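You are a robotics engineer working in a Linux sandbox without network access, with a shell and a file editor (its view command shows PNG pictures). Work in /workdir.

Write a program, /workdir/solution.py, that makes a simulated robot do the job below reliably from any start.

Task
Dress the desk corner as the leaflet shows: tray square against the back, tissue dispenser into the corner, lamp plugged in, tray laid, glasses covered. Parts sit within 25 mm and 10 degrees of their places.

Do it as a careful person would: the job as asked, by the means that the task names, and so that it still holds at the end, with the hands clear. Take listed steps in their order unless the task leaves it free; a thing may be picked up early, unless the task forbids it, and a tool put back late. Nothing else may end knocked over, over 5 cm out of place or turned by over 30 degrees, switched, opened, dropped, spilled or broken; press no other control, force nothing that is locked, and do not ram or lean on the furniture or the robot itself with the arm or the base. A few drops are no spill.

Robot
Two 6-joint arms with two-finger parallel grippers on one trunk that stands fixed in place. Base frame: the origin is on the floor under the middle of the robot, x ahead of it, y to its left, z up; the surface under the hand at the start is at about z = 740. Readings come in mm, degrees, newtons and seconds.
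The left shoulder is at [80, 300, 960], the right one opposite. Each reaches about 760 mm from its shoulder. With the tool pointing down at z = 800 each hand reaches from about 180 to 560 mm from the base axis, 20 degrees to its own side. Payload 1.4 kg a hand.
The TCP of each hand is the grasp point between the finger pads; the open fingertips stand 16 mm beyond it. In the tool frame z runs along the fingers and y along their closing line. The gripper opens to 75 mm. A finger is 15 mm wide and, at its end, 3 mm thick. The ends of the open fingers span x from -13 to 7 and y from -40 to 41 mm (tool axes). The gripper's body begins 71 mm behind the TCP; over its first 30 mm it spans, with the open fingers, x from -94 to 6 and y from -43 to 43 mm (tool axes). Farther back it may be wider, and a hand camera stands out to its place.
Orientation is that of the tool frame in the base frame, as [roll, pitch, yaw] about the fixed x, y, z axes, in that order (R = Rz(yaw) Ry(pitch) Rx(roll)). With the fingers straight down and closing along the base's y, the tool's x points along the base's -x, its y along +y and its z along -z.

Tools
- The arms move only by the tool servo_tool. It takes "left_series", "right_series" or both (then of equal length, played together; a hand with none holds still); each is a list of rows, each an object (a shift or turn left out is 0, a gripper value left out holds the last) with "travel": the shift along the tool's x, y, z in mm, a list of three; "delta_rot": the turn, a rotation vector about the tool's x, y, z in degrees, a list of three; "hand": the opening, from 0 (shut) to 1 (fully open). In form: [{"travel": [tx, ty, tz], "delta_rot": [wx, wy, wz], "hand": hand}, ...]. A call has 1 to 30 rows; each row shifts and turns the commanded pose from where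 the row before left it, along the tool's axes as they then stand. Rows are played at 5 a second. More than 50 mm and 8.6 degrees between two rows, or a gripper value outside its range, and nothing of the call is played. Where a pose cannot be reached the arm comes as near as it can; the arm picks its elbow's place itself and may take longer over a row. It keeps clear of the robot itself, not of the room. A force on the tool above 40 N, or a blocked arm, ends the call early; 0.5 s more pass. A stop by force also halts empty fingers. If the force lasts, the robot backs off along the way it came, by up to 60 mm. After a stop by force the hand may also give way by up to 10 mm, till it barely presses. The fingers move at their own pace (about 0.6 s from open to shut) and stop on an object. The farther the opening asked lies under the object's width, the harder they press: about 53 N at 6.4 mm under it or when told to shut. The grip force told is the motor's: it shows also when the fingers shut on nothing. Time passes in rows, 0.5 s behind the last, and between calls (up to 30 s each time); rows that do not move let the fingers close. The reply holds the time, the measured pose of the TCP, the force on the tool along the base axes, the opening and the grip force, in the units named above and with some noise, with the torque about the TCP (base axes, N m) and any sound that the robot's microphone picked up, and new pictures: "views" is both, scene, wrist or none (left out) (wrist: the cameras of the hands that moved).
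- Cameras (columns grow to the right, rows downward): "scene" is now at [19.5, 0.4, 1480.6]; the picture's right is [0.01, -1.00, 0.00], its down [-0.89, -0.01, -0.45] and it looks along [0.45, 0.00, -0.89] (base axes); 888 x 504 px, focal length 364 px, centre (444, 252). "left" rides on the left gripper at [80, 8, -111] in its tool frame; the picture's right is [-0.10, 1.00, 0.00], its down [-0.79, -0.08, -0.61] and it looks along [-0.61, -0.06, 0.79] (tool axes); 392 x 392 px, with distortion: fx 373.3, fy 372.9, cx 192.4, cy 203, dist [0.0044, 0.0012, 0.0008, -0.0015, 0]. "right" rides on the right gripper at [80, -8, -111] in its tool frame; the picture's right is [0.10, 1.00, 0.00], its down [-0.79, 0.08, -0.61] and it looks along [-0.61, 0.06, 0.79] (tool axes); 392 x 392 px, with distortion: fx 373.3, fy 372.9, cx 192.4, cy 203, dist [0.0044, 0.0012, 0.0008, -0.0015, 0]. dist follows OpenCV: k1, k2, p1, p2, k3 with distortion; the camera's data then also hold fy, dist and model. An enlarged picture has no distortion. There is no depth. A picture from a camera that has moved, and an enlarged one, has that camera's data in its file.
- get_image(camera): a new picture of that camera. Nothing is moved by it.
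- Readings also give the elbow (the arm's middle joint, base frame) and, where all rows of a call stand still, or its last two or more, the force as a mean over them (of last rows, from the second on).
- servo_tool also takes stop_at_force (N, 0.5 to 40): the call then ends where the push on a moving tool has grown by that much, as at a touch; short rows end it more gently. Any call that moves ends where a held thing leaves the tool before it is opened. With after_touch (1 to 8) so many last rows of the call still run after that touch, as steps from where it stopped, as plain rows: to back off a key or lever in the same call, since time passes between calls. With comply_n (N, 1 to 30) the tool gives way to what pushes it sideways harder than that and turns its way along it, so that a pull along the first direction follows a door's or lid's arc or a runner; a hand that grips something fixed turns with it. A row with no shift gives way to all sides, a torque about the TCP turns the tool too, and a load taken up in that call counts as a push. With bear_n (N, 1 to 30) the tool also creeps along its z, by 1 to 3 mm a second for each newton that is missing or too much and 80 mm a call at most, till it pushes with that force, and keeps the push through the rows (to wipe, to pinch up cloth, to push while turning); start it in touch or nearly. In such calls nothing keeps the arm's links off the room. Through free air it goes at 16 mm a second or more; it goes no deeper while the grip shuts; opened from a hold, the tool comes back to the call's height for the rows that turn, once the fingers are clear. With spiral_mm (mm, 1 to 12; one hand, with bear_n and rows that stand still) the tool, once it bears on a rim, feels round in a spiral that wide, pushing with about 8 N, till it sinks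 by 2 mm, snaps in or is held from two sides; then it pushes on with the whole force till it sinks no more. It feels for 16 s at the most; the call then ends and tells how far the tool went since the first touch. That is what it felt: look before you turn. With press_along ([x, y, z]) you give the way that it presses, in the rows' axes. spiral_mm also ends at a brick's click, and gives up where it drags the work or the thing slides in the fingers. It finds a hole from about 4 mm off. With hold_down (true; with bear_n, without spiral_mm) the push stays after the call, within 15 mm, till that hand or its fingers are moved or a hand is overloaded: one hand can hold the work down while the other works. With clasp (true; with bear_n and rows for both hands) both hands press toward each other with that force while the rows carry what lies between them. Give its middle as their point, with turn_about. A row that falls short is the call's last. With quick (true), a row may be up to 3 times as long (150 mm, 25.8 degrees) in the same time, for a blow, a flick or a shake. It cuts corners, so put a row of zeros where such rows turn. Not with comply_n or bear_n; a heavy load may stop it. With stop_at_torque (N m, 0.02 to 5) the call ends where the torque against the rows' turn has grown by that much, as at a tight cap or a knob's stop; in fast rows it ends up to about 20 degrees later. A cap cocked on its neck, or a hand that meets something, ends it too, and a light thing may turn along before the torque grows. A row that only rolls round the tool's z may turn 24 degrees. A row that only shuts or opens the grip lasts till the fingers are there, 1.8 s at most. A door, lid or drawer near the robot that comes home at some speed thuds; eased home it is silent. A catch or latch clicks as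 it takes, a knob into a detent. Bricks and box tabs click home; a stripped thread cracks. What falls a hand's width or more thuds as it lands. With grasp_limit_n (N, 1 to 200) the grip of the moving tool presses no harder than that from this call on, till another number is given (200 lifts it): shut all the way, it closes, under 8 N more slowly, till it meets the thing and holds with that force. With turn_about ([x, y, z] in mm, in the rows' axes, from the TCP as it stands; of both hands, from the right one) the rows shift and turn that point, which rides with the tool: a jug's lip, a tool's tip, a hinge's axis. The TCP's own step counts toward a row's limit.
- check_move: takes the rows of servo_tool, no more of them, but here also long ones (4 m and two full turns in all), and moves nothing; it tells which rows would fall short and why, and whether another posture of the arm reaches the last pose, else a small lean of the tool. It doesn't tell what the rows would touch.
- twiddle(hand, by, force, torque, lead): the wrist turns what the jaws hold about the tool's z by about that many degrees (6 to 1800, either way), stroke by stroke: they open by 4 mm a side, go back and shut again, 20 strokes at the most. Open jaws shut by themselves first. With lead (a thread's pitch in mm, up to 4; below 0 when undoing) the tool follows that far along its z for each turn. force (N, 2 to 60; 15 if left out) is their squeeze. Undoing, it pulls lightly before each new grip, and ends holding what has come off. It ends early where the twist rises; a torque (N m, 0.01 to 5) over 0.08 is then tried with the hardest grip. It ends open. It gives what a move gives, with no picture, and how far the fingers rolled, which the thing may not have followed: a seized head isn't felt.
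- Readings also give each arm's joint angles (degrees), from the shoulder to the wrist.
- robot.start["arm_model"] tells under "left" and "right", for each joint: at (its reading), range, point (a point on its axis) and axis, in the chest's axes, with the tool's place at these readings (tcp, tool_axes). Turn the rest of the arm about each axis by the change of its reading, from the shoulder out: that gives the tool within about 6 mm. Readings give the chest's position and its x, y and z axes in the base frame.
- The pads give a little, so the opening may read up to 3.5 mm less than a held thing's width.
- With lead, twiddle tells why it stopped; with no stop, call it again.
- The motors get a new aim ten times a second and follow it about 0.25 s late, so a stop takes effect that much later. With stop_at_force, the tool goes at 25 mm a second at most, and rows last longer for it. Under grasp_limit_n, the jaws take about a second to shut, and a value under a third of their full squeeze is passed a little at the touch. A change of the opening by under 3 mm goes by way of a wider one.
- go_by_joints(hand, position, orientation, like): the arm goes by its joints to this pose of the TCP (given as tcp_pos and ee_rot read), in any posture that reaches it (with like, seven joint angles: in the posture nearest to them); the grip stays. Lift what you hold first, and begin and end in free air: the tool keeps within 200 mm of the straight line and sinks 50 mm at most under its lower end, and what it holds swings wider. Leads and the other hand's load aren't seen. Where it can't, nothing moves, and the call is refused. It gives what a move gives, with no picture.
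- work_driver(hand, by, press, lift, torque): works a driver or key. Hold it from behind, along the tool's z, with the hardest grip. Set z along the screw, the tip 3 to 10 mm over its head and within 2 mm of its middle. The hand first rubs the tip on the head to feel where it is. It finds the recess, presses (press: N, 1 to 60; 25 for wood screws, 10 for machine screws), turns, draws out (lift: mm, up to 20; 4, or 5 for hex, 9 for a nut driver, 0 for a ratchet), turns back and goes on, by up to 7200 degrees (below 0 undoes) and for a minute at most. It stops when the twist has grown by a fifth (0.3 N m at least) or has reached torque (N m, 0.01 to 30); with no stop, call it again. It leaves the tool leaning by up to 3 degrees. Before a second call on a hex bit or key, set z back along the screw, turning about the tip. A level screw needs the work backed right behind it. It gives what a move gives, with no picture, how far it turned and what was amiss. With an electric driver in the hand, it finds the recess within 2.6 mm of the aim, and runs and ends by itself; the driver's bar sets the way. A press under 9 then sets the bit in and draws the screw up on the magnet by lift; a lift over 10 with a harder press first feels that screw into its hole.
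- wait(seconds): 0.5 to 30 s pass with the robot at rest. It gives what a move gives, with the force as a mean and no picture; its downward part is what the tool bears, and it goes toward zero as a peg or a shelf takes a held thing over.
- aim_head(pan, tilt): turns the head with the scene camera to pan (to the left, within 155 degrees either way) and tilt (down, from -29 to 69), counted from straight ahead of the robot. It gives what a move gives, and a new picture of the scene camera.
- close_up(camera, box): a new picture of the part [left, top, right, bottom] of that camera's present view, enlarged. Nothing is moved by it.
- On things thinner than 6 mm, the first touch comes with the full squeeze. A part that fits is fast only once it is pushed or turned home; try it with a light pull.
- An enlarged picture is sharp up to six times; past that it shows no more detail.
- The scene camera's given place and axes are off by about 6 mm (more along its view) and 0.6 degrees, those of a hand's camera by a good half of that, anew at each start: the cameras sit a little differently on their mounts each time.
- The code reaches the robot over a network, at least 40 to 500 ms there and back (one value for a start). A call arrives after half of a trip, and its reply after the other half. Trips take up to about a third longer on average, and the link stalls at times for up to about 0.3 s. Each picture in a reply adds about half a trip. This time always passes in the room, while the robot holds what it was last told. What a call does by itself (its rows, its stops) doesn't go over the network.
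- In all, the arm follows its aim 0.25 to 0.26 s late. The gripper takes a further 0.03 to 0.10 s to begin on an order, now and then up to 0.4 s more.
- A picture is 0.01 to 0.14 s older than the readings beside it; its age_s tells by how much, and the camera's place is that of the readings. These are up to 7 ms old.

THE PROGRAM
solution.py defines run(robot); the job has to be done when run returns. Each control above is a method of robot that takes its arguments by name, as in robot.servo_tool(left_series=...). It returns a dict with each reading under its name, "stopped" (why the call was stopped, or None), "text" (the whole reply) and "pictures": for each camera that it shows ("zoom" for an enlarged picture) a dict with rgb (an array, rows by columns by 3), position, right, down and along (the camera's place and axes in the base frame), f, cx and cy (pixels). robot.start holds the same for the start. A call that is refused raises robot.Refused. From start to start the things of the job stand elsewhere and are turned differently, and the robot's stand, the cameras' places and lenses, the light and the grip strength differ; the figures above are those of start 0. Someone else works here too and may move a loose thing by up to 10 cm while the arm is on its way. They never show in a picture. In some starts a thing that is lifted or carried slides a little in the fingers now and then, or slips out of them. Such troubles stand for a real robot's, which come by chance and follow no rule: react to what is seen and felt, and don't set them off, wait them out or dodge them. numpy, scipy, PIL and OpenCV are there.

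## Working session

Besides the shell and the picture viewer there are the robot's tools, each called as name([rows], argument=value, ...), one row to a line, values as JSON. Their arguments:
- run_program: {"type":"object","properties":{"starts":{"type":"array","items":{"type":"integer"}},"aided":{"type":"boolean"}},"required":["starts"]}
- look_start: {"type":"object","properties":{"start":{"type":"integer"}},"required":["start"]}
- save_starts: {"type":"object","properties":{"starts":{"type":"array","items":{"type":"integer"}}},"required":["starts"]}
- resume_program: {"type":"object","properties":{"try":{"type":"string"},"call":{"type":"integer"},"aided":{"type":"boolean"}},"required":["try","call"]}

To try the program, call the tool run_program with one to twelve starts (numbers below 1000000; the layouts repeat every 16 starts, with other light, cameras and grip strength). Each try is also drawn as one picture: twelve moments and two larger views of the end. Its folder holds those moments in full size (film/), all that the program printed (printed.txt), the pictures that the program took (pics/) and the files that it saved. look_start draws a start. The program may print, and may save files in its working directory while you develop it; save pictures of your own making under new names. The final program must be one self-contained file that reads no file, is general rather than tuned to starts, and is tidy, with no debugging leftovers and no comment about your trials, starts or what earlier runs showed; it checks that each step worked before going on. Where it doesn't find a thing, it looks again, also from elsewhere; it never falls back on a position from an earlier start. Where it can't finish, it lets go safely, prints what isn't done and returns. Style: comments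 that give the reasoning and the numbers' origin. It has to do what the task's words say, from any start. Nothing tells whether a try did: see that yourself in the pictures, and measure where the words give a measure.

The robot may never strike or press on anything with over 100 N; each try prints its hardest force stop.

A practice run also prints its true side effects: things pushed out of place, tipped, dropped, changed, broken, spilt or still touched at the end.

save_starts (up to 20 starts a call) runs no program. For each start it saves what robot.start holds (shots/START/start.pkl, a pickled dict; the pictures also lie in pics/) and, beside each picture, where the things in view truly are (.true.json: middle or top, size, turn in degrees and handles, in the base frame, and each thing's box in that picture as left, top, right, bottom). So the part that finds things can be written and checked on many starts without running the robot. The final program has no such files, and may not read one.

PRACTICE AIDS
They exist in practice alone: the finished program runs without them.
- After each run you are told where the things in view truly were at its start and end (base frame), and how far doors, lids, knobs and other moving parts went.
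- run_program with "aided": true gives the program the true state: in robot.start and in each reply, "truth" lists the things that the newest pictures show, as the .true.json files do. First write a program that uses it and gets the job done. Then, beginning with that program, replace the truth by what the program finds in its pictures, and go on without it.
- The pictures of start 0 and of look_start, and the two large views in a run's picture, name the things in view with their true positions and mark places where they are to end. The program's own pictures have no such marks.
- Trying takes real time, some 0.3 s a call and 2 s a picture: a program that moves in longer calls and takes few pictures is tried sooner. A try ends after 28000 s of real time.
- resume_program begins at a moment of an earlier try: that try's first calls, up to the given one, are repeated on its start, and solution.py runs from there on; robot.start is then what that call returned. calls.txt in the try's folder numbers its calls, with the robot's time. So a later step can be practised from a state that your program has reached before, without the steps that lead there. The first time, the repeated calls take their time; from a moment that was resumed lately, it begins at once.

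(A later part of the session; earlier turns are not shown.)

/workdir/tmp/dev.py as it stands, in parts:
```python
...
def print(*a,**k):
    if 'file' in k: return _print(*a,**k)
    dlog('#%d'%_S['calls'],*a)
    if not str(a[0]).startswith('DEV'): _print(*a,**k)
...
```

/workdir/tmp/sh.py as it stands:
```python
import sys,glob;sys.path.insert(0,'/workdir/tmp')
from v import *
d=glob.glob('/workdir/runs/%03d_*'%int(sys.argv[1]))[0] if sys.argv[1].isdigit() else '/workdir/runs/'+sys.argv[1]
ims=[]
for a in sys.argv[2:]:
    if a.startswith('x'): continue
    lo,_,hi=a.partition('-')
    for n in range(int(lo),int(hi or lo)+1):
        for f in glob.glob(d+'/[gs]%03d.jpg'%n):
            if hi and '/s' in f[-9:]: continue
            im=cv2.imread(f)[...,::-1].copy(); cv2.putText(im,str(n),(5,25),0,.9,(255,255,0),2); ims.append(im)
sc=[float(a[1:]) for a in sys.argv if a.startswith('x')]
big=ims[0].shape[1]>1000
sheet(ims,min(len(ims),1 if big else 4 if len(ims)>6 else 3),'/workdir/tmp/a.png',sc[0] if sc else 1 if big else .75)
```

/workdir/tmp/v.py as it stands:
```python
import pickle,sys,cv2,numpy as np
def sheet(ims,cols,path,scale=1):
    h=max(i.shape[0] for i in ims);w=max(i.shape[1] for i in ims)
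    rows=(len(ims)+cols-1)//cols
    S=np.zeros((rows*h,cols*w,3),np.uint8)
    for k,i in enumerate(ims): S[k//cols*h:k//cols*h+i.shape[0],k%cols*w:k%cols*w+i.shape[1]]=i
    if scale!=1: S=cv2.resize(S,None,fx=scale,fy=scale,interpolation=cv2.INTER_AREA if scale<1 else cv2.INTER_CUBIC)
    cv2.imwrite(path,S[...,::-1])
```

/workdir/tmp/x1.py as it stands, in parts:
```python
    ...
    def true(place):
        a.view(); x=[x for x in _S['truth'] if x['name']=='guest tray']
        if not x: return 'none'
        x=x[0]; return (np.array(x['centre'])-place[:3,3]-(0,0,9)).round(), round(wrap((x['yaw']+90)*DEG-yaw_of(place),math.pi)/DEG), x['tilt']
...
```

run_program(starts=[4,7,8,9,10,11,12,13,14,15], aided=true)

```text
start 4: the program ran to its end; ended at 2946 s after 1006 calls; force stops 0; side effects: none; picture: runs/024_start4/film.png
truly, at the start (base frame, mm): guest tray middle [369.0, 161.0, 749.0], turned -88.0 degrees; tissue dispenser middle [274.0, 507.0, 769.0], turned 172.0 degrees; mini water bottle middle [308.0, -186.0, 808.0], turned 62.0 degrees; small tumbler middle [509.0, -61.0, 781.0], turned -14.0 degrees; glass cover middle [241.0, -72.0, 748.0], turned -87.0 degrees; mini water bottle middle [503.0, -201.0, 808.0], turned -132.0 degrees; small tumbler middle [409.0, -125.0, 781.0], turned -47.0 degrees; glass cover middle [209.0, -188.0, 748.0], turned -4.0 degrees; plug-in lamp middle [350.0, 695.0, 771.0], turned -88.0 degrees; leaflet middle [691.0, -192.0, 873.0], turned -93.0 degrees
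truly, at the end (base frame, mm): guest tray middle [376.0, 191.0, 749.0], turned -90.0 degrees; tissue dispenser middle [396.0, 526.0, 769.0], turned 180.0 degrees; mini water bottle middle [448.0, 296.0, 812.0], turned 126.0 degrees; small tumbler middle [509.0, -61.0, 781.0], turned -14.0 degrees; glass cover middle [241.0, -72.0, 748.0], turned -87.0 degrees; mini water bottle middle [449.0, 87.0, 812.0], turned -123.0 degrees; small tumbler middle [409.0, -125.0, 781.0], turned -47.0 degrees; glass cover middle [209.0, -188.0, 748.0], turned -4.0 degrees; plug-in lamp middle [488.0, 190.0, 825.0], turned -90.0 degrees
the tissue dispenser is not where it was
the lamp's pins did not find their holes
the left arm can't get there
the left arm can't get there
the left arm stopped: stopped in row 15 (left hand): the force on the tool changed by as much as was asked; the commanded pose now lies on the row's line, as far along as the tool got
the bottle slipped out of the fingers
the remote can't be found
the remote can't be found
the remote can't be found
the remote can't be found
the remote can't be found
the remote can't be found
the remote can't be found
the remote can't be found
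the remote can't be found
the remote can't be found
Not done: the remote, the left tumbler, the right tumbler, the left cover, the right cover
calls 1006 cpu 116

start 7: the program ran to its end; ended at 747 s after 367 calls; force stops 0; side effects: none; picture: runs/024_start7/film.png
truly, at the start (base frame, mm): guest tray middle [461.0, -4.0, 749.0], turned -86.0 degrees; tissue dispenser middle [410.0, 266.0, 769.0], turned -6.0 degrees; mini water bottle middle [422.0, -263.0, 808.0], turned -46.0 degrees; small tumbler middle [572.0, -278.0, 781.0], turned -147.0 degrees; glass cover middle [320.0, -305.0, 748.0], turned -116.0 degrees; mini water bottle middle [450.0, -479.0, 808.0], turned -89.0 degrees; small tumbler middle [464.0, -402.0, 781.0], turned -76.0 degrees; glass cover middle [315.0, -436.0, 748.0], turned 176.0 degrees; television handset middle [456.0, 549.0, 749.0], turned -76.0 degrees; plug-in lamp middle [337.0, 451.0, 771.0], turned -90.0 degrees
truly, at the end (base frame, mm): guest tray middle [476.0, -9.0, 749.0], turned -90.0 degrees; tissue dispenser middle [496.0, 326.0, 769.0], turned 0.0 degrees; mini water bottle middle [544.0, 97.0, 812.0], turned -12.0 degrees; small tumbler middle [428.0, -115.0, 785.0], turned -168.0 degrees; glass cover middle [427.0, -114.0, 820.0], turned -85.0 degrees; mini water bottle middle [546.0, -115.0, 812.0], turned -26.0 degrees; small tumbler middle [430.0, 94.0, 785.0], turned -16.0 degrees; glass cover middle [429.0, 94.0, 820.0], turned -97.0 degrees; television handset middle [460.0, -10.0, 753.0], turned -90.0 degrees; plug-in lamp middle [588.0, -10.0, 825.0], turned -90.0 degrees
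The desk corner is dressed.
calls 367 cpu 45

start 8: the program ran to its end; ended at 740 s after 368 calls; force stops 0; side effects: none; picture: runs/024_start8/film.png
truly, at the start (base frame, mm): guest tray middle [403.0, 30.0, 749.0], turned 83.0 degrees; tissue dispenser middle [363.0, 349.0, 769.0], turned -3.0 degrees; mini water bottle middle [540.0, -239.0, 808.0], turned -99.0 degrees; small tumbler middle [370.0, -202.0, 781.0], turned -115.0 degrees; glass cover middle [381.0, -328.0, 748.0], turned -81.0 degrees; mini water bottle middle [490.0, -321.0, 808.0], turned -152.0 degrees; small tumbler middle [549.0, -430.0, 781.0], turned -10.0 degrees; glass cover middle [399.0, -421.0, 748.0], turned -4.0 degrees; television handset middle [410.0, 529.0, 749.0], turned 65.0 degrees; plug-in lamp middle [241.0, 492.0, 771.0], turned -90.0 degrees
truly, at the end (base frame, mm): guest tray middle [426.0, 41.0, 749.0], turned 90.0 degrees; tissue dispenser middle [446.0, 375.0, 769.0], turned 0.0 degrees; mini water bottle middle [500.0, -64.0, 812.0], turned -149.0 degrees; small tumbler middle [382.0, 146.0, 785.0], turned -70.0 degrees; glass cover middle [379.0, -66.0, 820.0], turned -23.0 degrees; mini water bottle middle [498.0, 144.0, 812.0], turned -103.0 degrees; small tumbler middle [380.0, -65.0, 785.0], turned 44.0 degrees; glass cover middle [380.0, 145.0, 820.0], turned 75.0 degrees; television handset middle [413.0, 40.0, 753.0], turned -90.0 degrees; plug-in lamp middle [538.0, 40.0, 825.0], turned -90.0 degrees
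The desk corner is dressed.
calls 368 cpu 48

start 9: the program ran to its end; ended at 528 s after 252 calls; force stops 0; side effects: none; picture: runs/024_start9/film.png
truly, at the start (base frame, mm): guest tray middle [328.0, 58.0, 749.0], turned 8.0 degrees; tissue dispenser middle [312.0, 349.0, 769.0], turned 38.0 degrees; mini water bottle middle [283.0, -262.0, 808.0], turned -1.0 degrees; small tumbler middle [365.0, -261.0, 781.0], turned 97.0 degrees; glass cover middle [300.0, -172.0, 748.0], turned -126.0 degrees; mini water bottle middle [408.0, -149.0, 808.0], turned 120.0 degrees; small tumbler middle [256.0, -397.0, 781.0], turned -66.0 degrees; glass cover middle [210.0, -306.0, 748.0], turned -177.0 degrees; television handset middle [431.0, 547.0, 749.0], turned 102.0 degrees; plug-in lamp middle [242.0, 578.0, 771.0], turned -108.0 degrees
truly, at the end (base frame, mm): guest tray middle [328.0, 58.0, 749.0], turned 8.0 degrees; tissue dispenser middle [379.0, 655.0, 779.0], turned 98.0 degrees; mini water bottle middle [283.0, -262.0, 808.0], turned -1.0 degrees; small tumbler middle [365.0, -261.0, 781.0], turned 97.0 degrees; glass cover middle [300.0, -172.0, 748.0], turned -126.0 degrees; mini water bottle middle [408.0, -149.0, 808.0], turned 120.0 degrees; small tumbler middle [256.0, -397.0, 781.0], turned -66.0 degrees; glass cover middle [210.0, -306.0, 748.0], turned -177.0 degrees; television handset middle [432.0, 547.0, 749.0], turned 102.0 degrees; plug-in lamp middle [242.0, 578.0, 771.0], turned -108.0 degrees
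something lies under the tissue dispenser
something lies under the tissue dispenser
something lies under the tissue dispenser
the left arm stopped: stopped in row 1 (left hand): the force on the tool changed by as much as was asked; the commanded pose now lies on the row's line, as far along as the tool got
the left arm stopped: stopped in row 9 (left hand): the arm was blocked; the commanded pose is now the measured one
the left arm stopped: stopped in row 5 (left hand): the arm was blocked; the commanded pose is now the measured one
the left arm stopped: stopped in row 8 (left hand): the arm was blocked; the commanded pose is now the measured one
the left arm stopped: stopped in row 8 (left hand): the arm was blocked; the commanded pose is now the measured one
the left arm stopped: stopped in row 5 (left hand): the arm was blocked; the commanded pose is now the measured one
the left arm stopped: stopped in row 7 (left hand): the arm was blocked; the commanded pose is now the measured one
the left arm stopped: stopped in row 8 (left hand): the arm was blocked; the commanded pose is now the measured one
the fingers met something on the way to the tray
the left arm stopped: stopped in row 8 (left hand): the arm was blocked; the commanded pose is now the measured one
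Not done: the tray, the tissue dispenser, the lamp, the left bottle, the right bottle, the remote, the left tumbler, the right tumbler, the left cover, the right cover
calls 252 cpu 37

start 10: the program ran to its end; ended at 768 s after 391 calls; force stops 0; side effects: none; picture: runs/024_start10/film.png
truly, at the start (base frame, mm): guest tray middle [412.0, 54.0, 749.0], turned -93.0 degrees; tissue dispenser middle [367.0, 330.0, 769.0], turned 172.0 degrees; mini water bottle middle [485.0, -287.0, 808.0], turned -25.0 degrees; small tumbler middle [519.0, -420.0, 781.0], turned -9.0 degrees; glass cover middle [257.0, -202.0, 748.0], turned 139.0 degrees; mini water bottle middle [381.0, -426.0, 808.0], turned -75.0 degrees; small tumbler middle [294.0, -431.0, 781.0], turned 17.0 degrees; glass cover middle [358.0, -249.0, 748.0], turned -179.0 degrees; television handset middle [550.0, 539.0, 749.0], turned 88.0 degrees; plug-in lamp middle [338.0, 495.0, 771.0], turned -52.0 degrees
truly, at the end (base frame, mm): guest tray middle [427.0, 39.0, 749.0], turned -90.0 degrees; tissue dispenser middle [446.0, 375.0, 769.0], turned 180.0 degrees; mini water bottle middle [497.0, -64.0, 812.0], turned -38.0 degrees; small tumbler middle [381.0, 147.0, 785.0], turned 61.0 degrees; glass cover middle [378.0, -64.0, 820.0], turned 121.0 degrees; mini water bottle middle [496.0, 145.0, 812.0], turned -11.0 degrees; small tumbler middle [379.0, -64.0, 785.0], turned 105.0 degrees; glass cover middle [380.0, 146.0, 820.0], turned -127.0 degrees; television handset middle [409.0, 40.0, 753.0], turned -90.0 degrees; plug-in lamp middle [537.0, 40.0, 825.0], turned -90.0 degrees
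The desk corner is dressed.
calls 391 cpu 52

start 11: the program ran to its end; ended at 684 s after 361 calls; force stops 0; side effects: none; picture: runs/024_start11/film.png
truly, at the start (base frame, mm): guest tray middle [327.0, -9.0, 749.0], turned -97.0 degrees; tissue dispenser middle [384.0, 288.0, 769.0], turned 151.0 degrees; mini water bottle middle [451.0, -437.0, 808.0], turned 155.0 degrees; small tumbler middle [349.0, -280.0, 781.0], turned 135.0 degrees; glass cover middle [222.0, -265.0, 748.0], turned 8.0 degrees; mini water bottle middle [581.0, -150.0, 808.0], turned 110.0 degrees; small tumbler middle [355.0, -446.0, 781.0], turned -109.0 degrees; glass cover middle [259.0, -374.0, 748.0], turned 153.0 degrees; television handset middle [463.0, 493.0, 749.0], turned 76.0 degrees; plug-in lamp middle [219.0, 463.0, 771.0], turned -116.0 degrees
truly, at the end (base frame, mm): guest tray middle [376.0, -13.0, 749.0], turned -90.0 degrees; tissue dispenser middle [396.0, 326.0, 769.0], turned 180.0 degrees; mini water bottle middle [449.0, 97.0, 812.0], turned -159.0 degrees; small tumbler middle [349.0, -280.0, 781.0], turned 135.0 degrees; glass cover middle [222.0, -265.0, 748.0], turned 8.0 degrees; mini water bottle middle [581.0, -150.0, 808.0], turned 110.0 degrees; small tumbler middle [355.0, -446.0, 781.0], turned -109.0 degrees; glass cover middle [259.0, -374.0, 748.0], turned 153.0 degrees; television handset middle [463.0, 493.0, 749.0], turned 76.0 degrees; plug-in lamp middle [488.0, -10.0, 825.0], turned -90.0 degrees
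the bottle is not where it was
the bottle is not where it was
the bottle is not where it was
the bottle is not where it was
the bottle is not where it was
the bottle is not where it was
the bottle is not where it was
the bottle is not where it was
the bottle is not where it was
the bottle is not where it was
Not done: the right bottle, the remote, the left tumbler, the right tumbler, the left cover, the right cover
calls 361 cpu 41

start 12: the program ran to its end; ended at 945 s after 410 calls; force stops 0; side effects: none; picture: runs/024_start12/film.png
truly, at the start (base frame, mm): guest tray middle [413.0, -7.0, 749.0], turned -96.0 degrees; tissue dispenser middle [394.0, 272.0, 769.0], turned -10.0 degrees; mini water bottle middle [489.0, -287.0, 808.0], turned 166.0 degrees; small tumbler middle [474.0, -362.0, 781.0], turned 5.0 degrees; glass cover middle [367.0, -246.0, 748.0], turned 9.0 degrees; mini water bottle middle [442.0, -434.0, 808.0], turned -83.0 degrees; small tumbler middle [280.0, -456.0, 781.0], turned 41.0 degrees; glass cover middle [369.0, -339.0, 748.0], turned -75.0 degrees; television handset middle [509.0, 489.0, 749.0], turned -46.0 degrees; plug-in lamp middle [270.0, 421.0, 771.0], turned -58.0 degrees
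truly, at the end (base frame, mm): guest tray middle [426.0, -9.0, 749.0], turned -90.0 degrees; tissue dispenser middle [445.0, 326.0, 769.0], turned 0.0 degrees; mini water bottle middle [498.0, 99.0, 812.0], turned 149.0 degrees; small tumbler middle [380.0, 94.0, 785.0], turned 59.0 degrees; glass cover middle [378.0, -114.0, 820.0], turned 13.0 degrees; mini water bottle middle [499.0, -115.0, 812.0], turned -113.0 degrees; small tumbler middle [379.0, -114.0, 785.0], turned 147.0 degrees; glass cover middle [379.0, 94.0, 820.0], turned 0.0 degrees; television handset middle [406.0, -8.0, 753.0], turned -91.0 degrees; plug-in lamp middle [538.0, -10.0, 825.0], turned -91.0 degrees
the lamp is not where it was
The desk corner is dressed.
calls 410 cpu 52

start 13: the program ran to its end; ended at 447 s after 253 calls; force stops 0; side effects: none; picture: runs/024_start13/film.png
truly, at the start (base frame, mm): guest tray middle [327.0, 69.0, 749.0], turned -95.0 degrees; tissue dispenser middle [368.0, 365.0, 769.0], turned -12.0 degrees; mini water bottle middle [426.0, -165.0, 808.0], turned -67.0 degrees; small tumbler middle [291.0, -353.0, 781.0], turned 57.0 degrees; glass cover middle [253.0, -173.0, 748.0], turned 26.0 degrees; mini water bottle middle [393.0, -256.0, 808.0], turned 119.0 degrees; small tumbler middle [486.0, -249.0, 781.0], turned -92.0 degrees; glass cover middle [225.0, -264.0, 748.0], turned -90.0 degrees; plug-in lamp middle [355.0, 612.0, 771.0], turned -89.0 degrees; leaflet middle [692.0, -260.0, 873.0], turned -82.0 degrees
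truly, at the end (base frame, mm): guest tray middle [375.0, 87.0, 749.0], turned -89.0 degrees; tissue dispenser middle [396.0, 426.0, 769.0], turned 0.0 degrees; mini water bottle middle [450.0, 194.0, 812.0], turned -30.0 degrees; small tumbler middle [291.0, -353.0, 781.0], turned 57.0 degrees; glass cover middle [253.0, -173.0, 748.0], turned 26.0 degrees; mini water bottle middle [448.0, -15.0, 812.0], turned 108.0 degrees; small tumbler middle [486.0, -249.0, 781.0], turned -92.0 degrees; glass cover middle [225.0, -264.0, 748.0], turned -90.0 degrees; television handset middle [577.0, 601.0, 749.0], turned -169.0 degrees; plug-in lamp middle [487.0, 90.0, 825.0], turned -91.0 degrees
no way was found to bring the remote
no way was found to bring the remote
no way was found to bring the remote
no way was found to bring the remote
no way was found to bring the remote
no way was found to bring the remote
no way was found to bring the remote
no way was found to bring the remote
no way was found to bring the remote
no way was found to bring the remote
Not done: the remote, the left tumbler, the right tumbler, the left cover, the right cover
calls 253 cpu 47

start 14: the program ran to its end; ended at 1238 s after 571 calls; force stops 0; side effects: none; picture: runs/024_start14/film.png
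truly, at the start (base frame, mm): guest tray middle [347.0, -18.0, 749.0], turned -97.0 degrees; tissue dispenser middle [381.0, 260.0, 769.0], turned 6.0 degrees; mini water bottle middle [495.0, -464.0, 808.0], turned -78.0 degrees; small tumbler middle [430.0, -274.0, 781.0], turned 136.0 degrees; glass cover middle [238.0, -294.0, 748.0], turned -61.0 degrees; mini water bottle middle [398.0, -464.0, 808.0], turned -66.0 degrees; small tumbler middle [275.0, -543.0, 781.0], turned -47.0 degrees; glass cover middle [338.0, -352.0, 748.0], turned -75.0 degrees; television handset middle [462.0, 454.0, 749.0], turned -160.0 degrees; plug-in lamp middle [202.0, 417.0, 771.0], turned -106.0 degrees; leaflet middle [669.0, -390.0, 873.0], turned -88.0 degrees
truly, at the end (base frame, mm): guest tray middle [376.0, -62.0, 749.0], turned -90.0 degrees; tissue dispenser middle [396.0, 276.0, 769.0], turned 0.0 degrees; mini water bottle middle [448.0, -166.0, 812.0], turned -63.0 degrees; small tumbler middle [330.0, -166.0, 785.0], turned 167.0 degrees; glass cover middle [329.0, -167.0, 820.0], turned 21.0 degrees; mini water bottle middle [448.0, 44.0, 812.0], turned -45.0 degrees; small tumbler middle [329.0, 43.0, 785.0], turned 62.0 degrees; glass cover middle [329.0, 43.0, 820.0], turned -41.0 degrees; television handset middle [362.0, -60.0, 753.0], turned -91.0 degrees; plug-in lamp middle [488.0, -60.0, 824.0], turned -91.0 degrees
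the lamp's pins did not find their holes
the left arm stopped: stopped in row 7 (left hand): the arm was blocked; the commanded pose is now the measured one
the left arm stopped: stopped in row 6 (left hand): the arm was blocked; the commanded pose is now the measured one
The desk corner is dressed.
calls 571 cpu 72

start 15: the program ran to its end; ended at 807 s after 387 calls; force stops 0; side effects: none; picture: runs/024_start15/film.png
truly, at the start (base frame, mm): guest tray middle [441.0, 1.0, 749.0], turned 91.0 degrees; tissue dispenser middle [428.0, 278.0, 769.0], turned -176.0 degrees; mini water bottle middle [541.0, -280.0, 808.0], turned -20.0 degrees; small tumbler middle [404.0, -518.0, 781.0], turned -113.0 degrees; glass cover middle [351.0, -252.0, 748.0], turned -92.0 degrees; mini water bottle middle [449.0, -408.0, 808.0], turned -8.0 degrees; small tumbler middle [443.0, -266.0, 781.0], turned -171.0 degrees; glass cover middle [322.0, -333.0, 748.0], turned 4.0 degrees; television handset middle [512.0, 483.0, 749.0], turned -109.0 degrees; plug-in lamp middle [330.0, 453.0, 771.0], turned -91.0 degrees
truly, at the end (base frame, mm): guest tray middle [476.0, -8.0, 749.0], turned 90.0 degrees; tissue dispenser middle [496.0, 326.0, 769.0], turned 180.0 degrees; mini water bottle middle [547.0, -114.0, 812.0], turned -21.0 degrees; small tumbler middle [429.0, -116.0, 785.0], turned -30.0 degrees; glass cover middle [431.0, 97.0, 820.0], turned -69.0 degrees; mini water bottle middle [547.0, 96.0, 812.0], turned 52.0 degrees; small tumbler middle [430.0, 96.0, 785.0], turned -135.0 degrees; glass cover middle [428.0, -116.0, 820.0], turned 37.0 degrees; television handset middle [460.0, -9.0, 753.0], turned -90.0 degrees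; plug-in lamp middle [588.0, -10.0, 825.0], turned -90.0 degrees
the tumbler is not where it was
The desk corner is dressed.
calls 387 cpu 48
```

View /workdir/runs/024_start4/film.png

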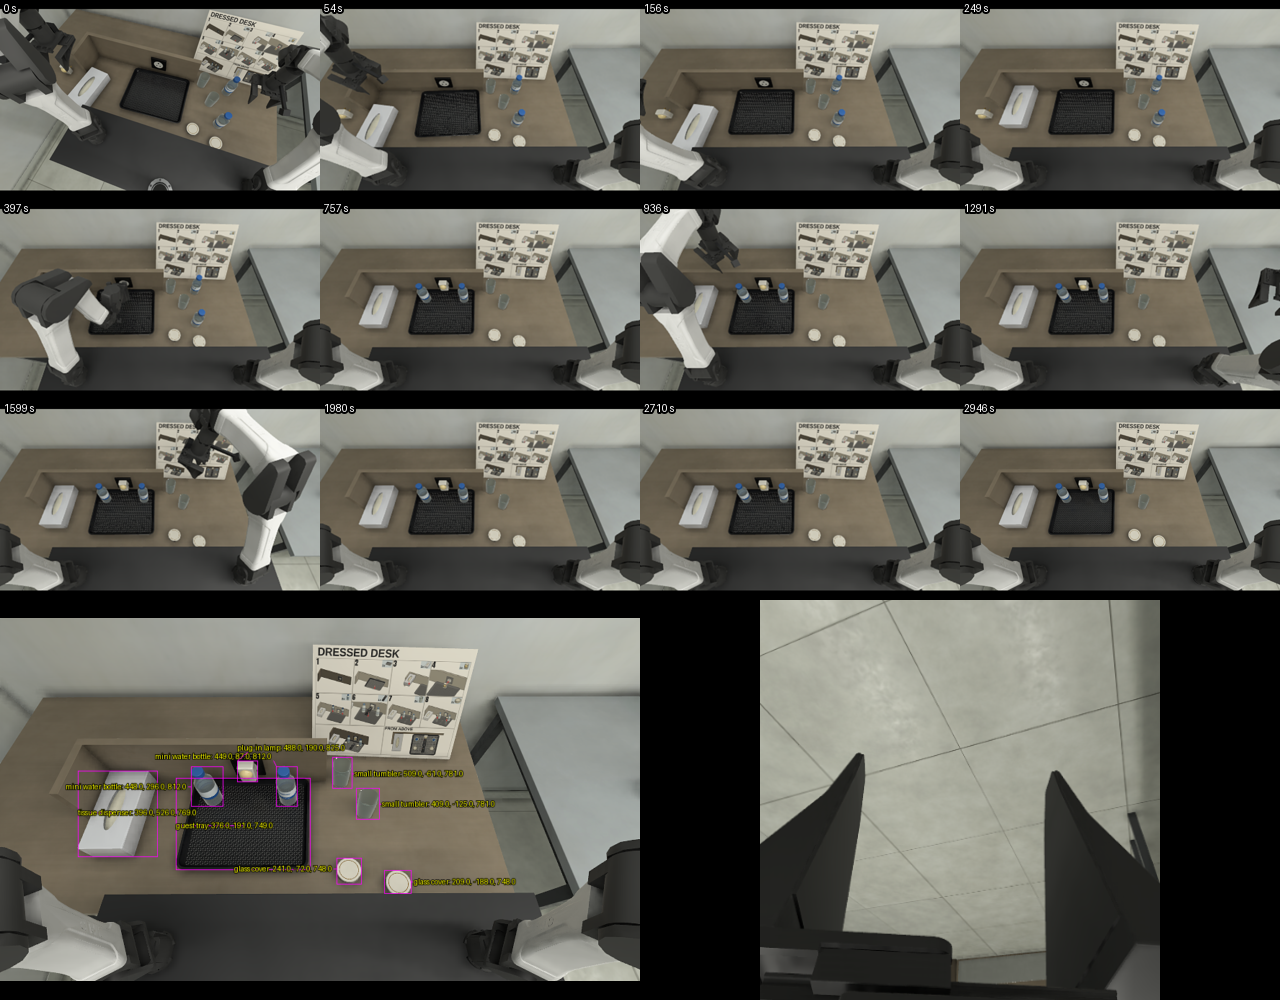

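```bash
cd /workdir; awk -F'[# ]' '$2<=330' runs/024_start4/dev.txt | grep -v -E '^#[0-9]+ s[0-9]{3} ' | awk -F'[# ]' '$2>=60' | cut -c1-190 | sed -n 1,95p; python3 -c "
import json,glob
for s in (1,4,9,11,13):
    T=json.load(open(glob.glob('shots/%d/pics/*scene*.true.json'%s)[0]))
    T=T if isinstance(T,list) else T.get('things',T)
    print(s,[(t['name'][:9],t.get('centre'),t.get('yaw')) for t in T if any(k in t['name'] for k in ('hand','sock','leaf'))])
"
```

```text
#63 g012 l [250. 258. 839.] d [-0.1 -0.5 -0.1] [ 0.2 -0.   0.1] n193 sh0.46 u1.0 tra:1.0/1.0/0.3(3,0,-0,0d) bot:0.4/1.0/0.1(-0,-3,1) cov:0.7/0.3/1.0X(-0,-2,1) cov:0.6/0.3/0.9X(-0,-3,1)
#70 DEV move left tissue dispenser 3.9 [395.8 524.3 740. ] True 8
#74 g014 l [240. 509. 900.] d [-0.  -0.   0.7] [ 0.2 -0.1 -0.1] n82 sh0.82 u0.9 tra:0.9/0.4/0.2X(2,-1,-0,-0d) tis:1.0/1.0/0.5(-1,-2,0,0d)
#76 g015 l [258. 505. 852.] d [0. 0. 0.] [-0.  0. -0.] n63 sh0.07 u1.3 tra:0.8/0.3/0.1X(2,-1,-0,-0d) tis:0.3/0.0/0.4X(-82,-6,0,-2d)
#76 the tissue dispenser is not where it was
#86 DEV move left tissue dispenser 3.8 [395.8 524.3 740. ] True 8
#90 g017 l [322. 510. 899.] d [-0.7 -0.8  0.1] [ 0.3 -0.2  0.1] n82 sh0.81 u1.5 tra:1.0/0.4/0.2X(2,-1,-0,-0d) tis:1.0/1.0/0.5(-1,-3,0,-0d)
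#92 g018 l [337. 509. 851.] d [ 0.2 -0.1  0.2] [ 0.  -0.1  0.1] n67 sh0.81 u0.7 tis:1.0/1.0/0.4(-0,-4,0,-0d)
#95 DEV took tissue dispenser 28.8 [-0.6  0.5  0.5]
#97 g019 l [356. 508. 840.] d [-0.8 -0.3 -0.5] [ 0.  -0.2  0.1] n6 sh0.14 u0.4 *tis:0.8/1.0/0.3(-1,-2,1,-0d tilt1)
#99 g020 l [383. 511. 837.] d [-0.2  0.2  0. ] [ 0.1 -0.1  0.1]  *tis:0.6/0.9/0.3(-1,-2,0,-0d)
#105 DEV put tissue dispenser [ 0.2 -1.2  0.4  0.1  0.2  0.1]
#111 g021 l [379. 523. 905.] d [-0.2 -0.7 -0.9] [-0.1 -0.2  0. ] n66 sh0.94 u1.4 tis:0.9/1.0/0.4(-1,-3,-0,-0d)
#118 DEV move left lamp 7.6 [486.1 188.3 793.5] True 13
#122 g023 l [254. 691. 829.] d [0.4 0.6 0.8] [ 0.1  0.1 -0.1] n110 sh0.91 u1.0 tis:0.8/1.0/0.1(-1,-2,-0,-0d) lam:0.8/0.9/1.0(-1,-2,-0,-0d tilt90)
#124 g024 l [296. 691. 804.] d [ 0.3  0.7 -2.3] [-0.  0. -0.] n95 sh0.68 u2.7 lam:0.3/0.7/1.0(1,-3,-0,-0d tilt90)
#127 DEV took lamp 41.2 [-0.2  0.4 -0.5]
#129 g025 l [345. 692. 812.] d [-0.1  0.1 -0.1] [ 0. -0. -0.]  *lam:0.2/0.9/1.0(1,-2,1,-0d tilt90)
#132 g026 l [418. 189. 828.] d [ 0.4  0.4 -0. ] [-0.   0.1  0.1] n34 sh0.88 u0.7 *lam:-0.1/0.8/1.0(1,-1,-1,-0d tilt90) des:1.0/0.7/0.2 tra:-0.6/1.0/0.1(-0,-1,-0,0d)
#134 g027 l [446. 188. 826.] d [ 1.6  0.2 -0.4] [0.1 0.  0. ] n72 sh0.92 u1.7 *lam:-0.5/0.9/1.0(3,-2,1,-0d tilt107) des:0.8/0.9/0.4
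#136 g028 l [454. 187. 827.] d [ 0.5 -0.8 -0.3] [ 0. -0. -0.] n73 sh0.93 u2.0 *lam:-0.5/0.8/1.0(3,-1,0,0d tilt108) des:0.8/0.9/0.4
#140 g029 l [457. 189. 828.] d [-0.6  0.6  0.1] [ 0.  -0.2 -0.1] n72 sh0.94 u0.5 *lam:-0.5/0.8/1.0(3,-1,0,-0d tilt108) des:0.8/0.9/0.4
#141 DEV tips [-0.1  0.2 -0.5] 0 (3,-2,-0,-0d tilt108)
#142 DEV tips [ 1.9 -1.3  2.3] 2.5 (3,-2,1,0d tilt108)
#143 DEV tips [2.3 0.1 2.6] 5 (3,-1,-0,-0d tilt108)
#144 DEV tips [2.3 0.4 2.4] 8 (3,-0,-0,0d tilt108)
#145 DEV tips [ 2.2 -0.3  1.3] 3 (3,-1,1,-0d tilt108)
#148 DEV tips [ 2.1  0.  -2.1] 2.5 (3,-2,1,-0d tilt107)
#149 DEV tips [ 2.3  0.9 -1.1] 5 (3,-1,0,0d tilt107)
#150 DEV tips [ 2.3  1.  -0.8] 8 (3,-1,1,0d tilt107)
#152 g030 l [448. 188. 827.] d [0.4 0.9 0.2] [-0.1  0.   0.1] n71 sh0.93 u1.7 *lam:-0.5/0.8/1.0(3,-3,-0,-0d tilt108) des:0.8/0.9/0.4
#154 g031 l [458. 186. 831.] d [-0.  -0.7 -0.3] [ 0.  0. -0.] n69 sh0.94 u1.7 *lam:-0.5/0.8/1.0(4,-1,0,-0d tilt108) des:0.9/0.9/0.4
#158 g032 l [460. 187. 831.] d [ 0.2  0.1 -0.1] [-0.  0.  0.] n69 sh0.94 u0.4 *lam:-0.5/0.9/1.0(3,-2,1,-0d tilt108) des:0.9/0.9/0.4
#159 DEV tips [ 0.5  0.  -1.3] 0 (3,-2,0,-0d tilt107)
#160 DEV tips [ 2.5 -1.2  3.5] 2.5 (3,-2,1,-0d tilt108)
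#161 DEV tips [2.8 0.4 2.7] 5 (4,-0,-0,0d tilt108)
#162 DEV tips [2.8 0.4 2.5] 8 (4,-0,1,0d tilt108)
#163 DEV tips [ 2.9 -0.4  1.8] 3 (4,-1,0,-0d tilt108)
#166 DEV tips [ 3.7  1.  -4.9] 2.5 (3,-1,1,0d tilt107)
#167 DEV tips [ 3.4  0.3 -4.2] 5 (3,-1,2,-0d tilt107)
#168 DEV tips [ 3.5  0.6 -3.9] 8 (3,-1,1,-0d tilt107)
#170 g033 l [448. 189. 827.] d [0.4 0.7 0.1] [-0.  0.  0.] n72 sh0.92 u1.4 *lam:-0.5/0.9/1.0(3,-3,1,-0d tilt107) des:0.8/0.9/0.4
#172 g034 l [457. 188. 828.] d [ 0.1 -0.8 -0.3] [ 0.  0. -0.] n74 sh0.94 u2.0 *lam:-0.5/0.9/1.0(3,-2,0,-0d tilt108) des:0.9/0.9/0.4
#176 g035 l [457. 188. 828.] d [ 0.2 -0.2 -0.2] [ 0. -0. -0.] n75 sh0.94 u0.9 *lam:-0.5/0.9/1.0(3,-2,0,-0d tilt108) des:0.8/0.9/0.4
#177 DEV tips [ 1.1  0.5 -0.5] 0 (3,-1,-0,-1d tilt108)
#178 DEV tips [ 2.4 -0.1  1.1] 2.5 (3,-2,0,-0d tilt108)
#179 DEV tips [2.4 0.2 1.3] 5 (3,-1,1,-0d tilt108)
#180 DEV tips [2.2 0.4 0.6] 8 (3,-1,-0,-0d tilt108)
#181 DEV tips [ 2.3 -0.2  0.2] 3 (3,-2,1,-1d tilt108)
#184 DEV tips [ 2.8  0.5 -4.3] 2.5 (4,-1,1,-0d tilt107)
#185 DEV tips [ 2.7  0.4 -3.3] 5 (3,-1,0,-0d tilt107)
#186 DEV tips [ 2.5  0.5 -2.8] 8 (3,-1,1,-1d tilt107)
#186 the lamp's pins did not find their holes
#188 the left arm can't get there
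#189 the left arm can't get there
#190 REPLY servo_tool stopped in row 15 (left hand): the force on the tool changed by as much as was asked; the commanded pose now lies on the row's line, as far along as the tool got
#190 the left arm stopped: stopped in row 15 (left hand): the force on the tool changed by as much as was asked; the commanded pose now lies on the row's line, as far along as the tool got
#200 DEV move left lamp 7.1 [486.1 188.3 793.5] True 13
#204 g037 l [376. 189. 832.] d [-0.   0.2 -0.5] [-0.1  0.   0.2] n238 sh0.83 u1.0 des:0.8/0.8/0.6 tra:0.0/1.0/0.1(0,-1,-0,0d) lam:0.8/0.8/1.0(-2,-2,-0,-1d tilt90)
#206 g038 l [416. 189. 805.] d [ 0.9 -0.7 -0.3] [ 0.1 -0.   0.1] n235 sh0.86 u1.8 des:0.9/0.8/0.5 tra:-0.3/0.9/0.1(1,-1,-0,0d) lam:0.1/0.9/1.0(-2,-1,-0,-0d tilt90)
#210 DEV took lamp 41.2 [-0.4  0.2  0.3]
#212 g039 l [461. 191. 818.] d [-0.2  0.  -0.7] [ 0. -0. -0.] n56 sh0.88 u0.9 *lam:0.2/1.0/1.0(-0,-1,1,0d tilt90) des:0.9/0.8/0.3 tra:-0.5/1.0/0.1(1,-1,-0,0d)
#214 g040 l [417. 188. 830.] d [-0.2  0.4  0.1] [-0.1 -0.1 -0. ] n36 sh0.86 u1.1 *lam:0.1/0.9/1.0(-1,-2,1,0d tilt90) des:1.0/0.7/0.2X tra:-0.6/1.0/0.1(1,-1,-0,0d)
#216 g041 l [448. 187. 829.] d [ 0.3 -0.8 -0.2] [ 0.1 -0.   0.1] n59 sh0.93 u1.4 *lam:0.2/1.0/1.0(0,-1,1,-0d tilt90) des:1.0/0.9/0.2 tra:-0.5/1.0/0.1(0,-1,-0,0d)
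#218 g042 l [456. 187. 830.] d [ 0.1 -0.2 -0.4] [ 0. -0. -0.] n65 sh0.91 u1.6 *lam:0.2/1.0/1.0(-0,-1,1,-0d tilt90) des:1.0/0.9/0.2 tra:-0.2/1.0/0.1(1,-1,-0,0d)
#222 g043 l [460. 188. 829.] d [-0.1  0.9  0.1] [-0.1 -0.  -0.1] n66 sh0.85 u1.4 *lam:0.1/1.0/1.0(-1,-3,2,0d tilt90) des:1.0/0.8/0.2 tra:-0.2/1.0/0.1(1,-1,-0,0d)
#223 DEV tips [-0.3 -0.2 -0.1] 0 (-1,-2,1,-0d tilt90)
#224 DEV tips [3.7 1.3 1.8] 2.5 (-1,-1,2,0d tilt91)
#225 DEV tips [5.9 1.6 1.7] 5 (-0,-0,2,0d tilt91)
#226 DEV tips [10.   1.4  1.9] 8 (-0,-1,2,0d tilt91)
#227 DEV tips [12.5  2.1  1.6] 12 (0,0,1,0d tilt91)
#228 DEV tips [14.4  1.9  1.7] 15 (0,-0,1,1d tilt91)
#229 REPLY servo_tool heard: snap
#229 DEV tips [16.9  2.1  1.8] 17 (1,0,1,0d tilt91)
#230 DEV tips [16.  -1.1  1.4] 0 (-0,-3,1,-0d tilt91)
#234 g044 l [393. 186. 881.] d [-0.7  0.   0.7] [-0.  -0.3 -0.1] n193 sh0.90 u1.5 des:0.7/0.9/0.6 tra:0.8/1.0/0.0(-1,-1,-0,-0d) lam:0.5/0.9/0.8(-1,-2,-0,0d tilt90)
#241 DEV move left bottle 0.3 [445.7 293.3 744. ] True 4
#245 g046 l [ 276. -128.  906.] d [-0.9  0.6 -0.3] [-0.1 -0.3 -0. ] n179 sh0.96 u1.5 bot:0.7/1.0/1.0(-1,-2,1) bot:0.4/0.9/0.1(-1,-2,0) cov:1.0/1.0/0.5(-1,-2,1) tum:0.8/0.8/0.4(-1,-2,-0)
#247 g047 l [ 289. -155.  867.] d [ 0.4 -0.  -0. ] [-0.  -0.1 -0. ] n135 sh0.94 u0.7 bot:0.5/0.9/1.0(-1,-2,1) cov:1.0/1.0/0.4(-0,-2,1)
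#250 DEV took bottle 48.0 [ 0.   0.5 -0.6]
#252 g048 l [ 307. -187.  868.] d [-0.1 -0.  -0. ] [ 0.  -0.1 -0. ]  *bot:-0.4/0.8/0.9(0,-1,1 tilt1)
#255 g049 l [444. 292. 865.] d [-0.4  0.  -0.7] [ 0.2 -0.   0. ] n90 sh0.82 u1.0 *bot:-0.3/0.9/0.9(-2,-3,-0) des:1.0/0.7/0.1 tra:1.0/1.0/0.1(-1,-2,-0,-0d) lam:1.0/0.9/0.2(-1,-4,-0,-0d tilt90
#259 DEV put bottle [-0.1  0.7  0.2  0.2  0.   0.1]
#263 g050 l [380. 292. 911.] d [ 0.1  0.7 -0.5] [-0.  -0.1 -0. ] n226 sh0.92 u1.3 des:1.0/0.8/0.3 tra:1.0/1.0/0.2(-1,-2,-0,-0d) bot:1.0/0.9/1.0(-1,-2,1) lam:1.0/0.9/0.6(-1,-3,-0,-0d tilt90)
#270 DEV move right bottle 0.7 [445.6  83.3 744. ] True 4
#274 g052 r [ 441. -226.  907.] d [-0.5 -0.5 -0.2] [ 0.1 -0.2  0. ] n162 sh0.90 u0.7 bot:0.9/0.9/1.0(-1,-2,0) tum:0.7/0.9/0.3(-0,-2,-0) tum:1.0/1.0/0.7(-0,-2,0)
#276 g053 r [ 468. -214.  866.] d [ 0.2 -0.1 -0.2] [ 0.  -0.1 -0. ] n142 sh0.98 u0.4 bot:0.3/1.0/1.0(-1,-2,0) tum:1.0/1.0/0.6(0,-2,0)
#281 DEV took bottle 47.8 [1.1 0.8 0.8]
#282 the bottle slipped out of the fingers
#292 DEV move right bottle 0.7 [445.6  83.3 744. ] True 5
#296 g055 r [ 425. -233.  892.] d [-0.3 -0.4  0.6] [-0.  -0.1  0.1] n146 sh0.93 u0.8 bot:0.3/0.9/1.0(-1,-2,1) tum:0.5/0.9/0.3(-0,-2,-0) tum:0.9/0.9/0.7(-0,-2,0)
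#298 g056 r [ 458. -219.  859.] d [ 0.4  0.1 -0.1] [-0.  -0.1 -0. ] n132 sh0.93 u0.6 bot:-0.2/0.9/1.0(-1,-2,1) tum:0.9/0.9/0.7(0,-2,0)
#301 DEV took bottle 47.8 [-0.9 -0.1 -0.1]
#303 g057 r [ 496. -204.  864.] d [-0.1  0.3 -0.2] [-0.1  0.   0. ] n28 sh0.96 u0.7 *bot:-0.4/0.8/0.9(-2,-4,1) tum:0.8/1.0/0.5(1,-2,0)
#306 g058 r [443.  83. 870.] d [-0.2  1.  -0.5] [-0.1 -0.  -0. ] n51 sh1.00 u0.9 *bot:-0.3/0.8/0.9(-2,-3,1) tra:1.0/1.0/0.1(-0,-1,-0,-0d) lam:1.0/1.0/0.4(0,-2,-0,-0d tilt90)
1 []
4 [('leaflet', [691.0, -192.0, 873.0], -93.0)]
9 [('televisio', [431.0, 547.0, 749.0], 102.0)]
11 [('televisio', [463.0, 493.0, 749.0], 76.0)]
13 [('leaflet', [692.0, -260.0, 873.0], -82.0)]
```

```bash
cd /workdir && grep -E '^#[0-9]+ g' runs/024_start4/dev.txt | awk -F'[# ]' '$2>=312 && $2<=385' | cut -c1-110; python3 - <<'EOF'
import pickle,glob
for f in sorted(glob.glob('/workdir/runs/024_start4/g*.pkl')):
    for x in pickle.load(open(f,'rb'))['truth']:
        if 'hand' in x['name']: print(f[-8:],x['centre'],x['yaw']); break
EOF
python3 tmp/sh.py 024_start4 25 26 27 29 39 41 x1; cp tmp/a.png tmp/b.png; python3 tmp/sh.py 024_start4 61-74 x0.6
```

```text
#313 g059 r [380.  43. 898.] d [ 0.4 -0.8  0.7] [ 0.2 -0.1  0. ] n261 sh0.95 u1.4 des:0.8/1.0/0.2 tra:1.0/1.0/
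#322 g061 l [ 265.  655. 1000.] d [0.1 0.5 0.1] [-0.1 -0.  -0.1] n51 sh1.00 u0.8 tis:1.0/1.0/0.3(-0,-2,-0,-0d)
#327 g062 r [ 445. -160.  999.] d [ 0.3 -0.  -0.1] [0.  0.  0.2] n409 sh0.85 u0.9 des:0.2/0.6/0.4X tra:1.0/0.8
#332 g063 l [ 470.  300. 1000.] d [-0.4  0.2 -0.3] [-0.  -0.1 -0. ] n67 sh0.90 u0.6 des:0.0/0.6/0.0X tis:0.5/1
#334 g064 l [ 227.   13. 1001.] d [-0.6  0.2  0.2] [-0.1 -0.  -0.2] n210 sh0.84 u1.0 cov:1.0/0.8/0.9(-0,-2,1) 
#340 g065 r [263.  56. 999.] d [ 0.  -0.2  0.5] [ 0.   0.2 -0. ] n360 sh0.95 u0.5 des:1.0/0.9/0.1 tra:1.0/1.0/
#342 g066 r [ 445. -441.  997.] d [ 0.  -0.1 -0. ] [-0. -0.  0.] n20 sh1.00 u0.8 tum:1.0/1.0/0.3(0,-3,0)
#348 g067 l [ 469.  302. 1000.] d [ 0.6  0.5 -0.2] [ 0.  -0.1 -0.1] n261 sh0.92 u1.0 des:0.8/0.9/0.4 bot:1.0/0
#354 g068 r [ 251. -138. 1001.] d [ 0.3 -0.   0.3] [-0.   0.2  0. ] n220 sh0.96 u0.7 tra:1.0/0.9/0.5(1,-1,-0,-
#359 g069 l [ 185.  516. 1001.] d [ 0.7  0.6 -0.2] [ 0.2 -0.  -0.4] n199 sh0.89 u1.4 des:0.0/0.8/0.0 tra:1.0/0
#361 g070 l [ 374.  563. 1001.] d [-0.5  0.6 -0.8] [-0.1 -0.1  0. ] n52 sh0.86 u1.3 des:0.0/0.5/0.0X tis:0.8/1
#366 g071 r [264.  55. 998.] d [ 0.2 -0.4  0. ] [0.1 0.1 0. ] n30 sh1.00 u0.6 tra:1.0/1.0/0.3(0,-1,-0,-0d)
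#372 g072 l [ 375.  565. 1000.] d [-0.2  0.4 -0. ] [ 0.1  0.  -0.1] n80 sh0.89 u0.8 des:0.0/0.8/0.0 tis:0.9/1.
#374 g073 l [252. 461. 939.] d [-1.3 -0.2  0.2] [ 0.  -0.3 -0.2] n45 sh1.00 u1.9 tis:1.0/1.0/0.4(-1,-3,-0,-0d)
#378 g074 r [ 293. -215. 1001.] d [0.4 0.1 0.2] [ 0.   0.2 -0.1] n57 sh1.00 u0.7 tum:1.0/1.0/0.8(-0,-2,-0)
```

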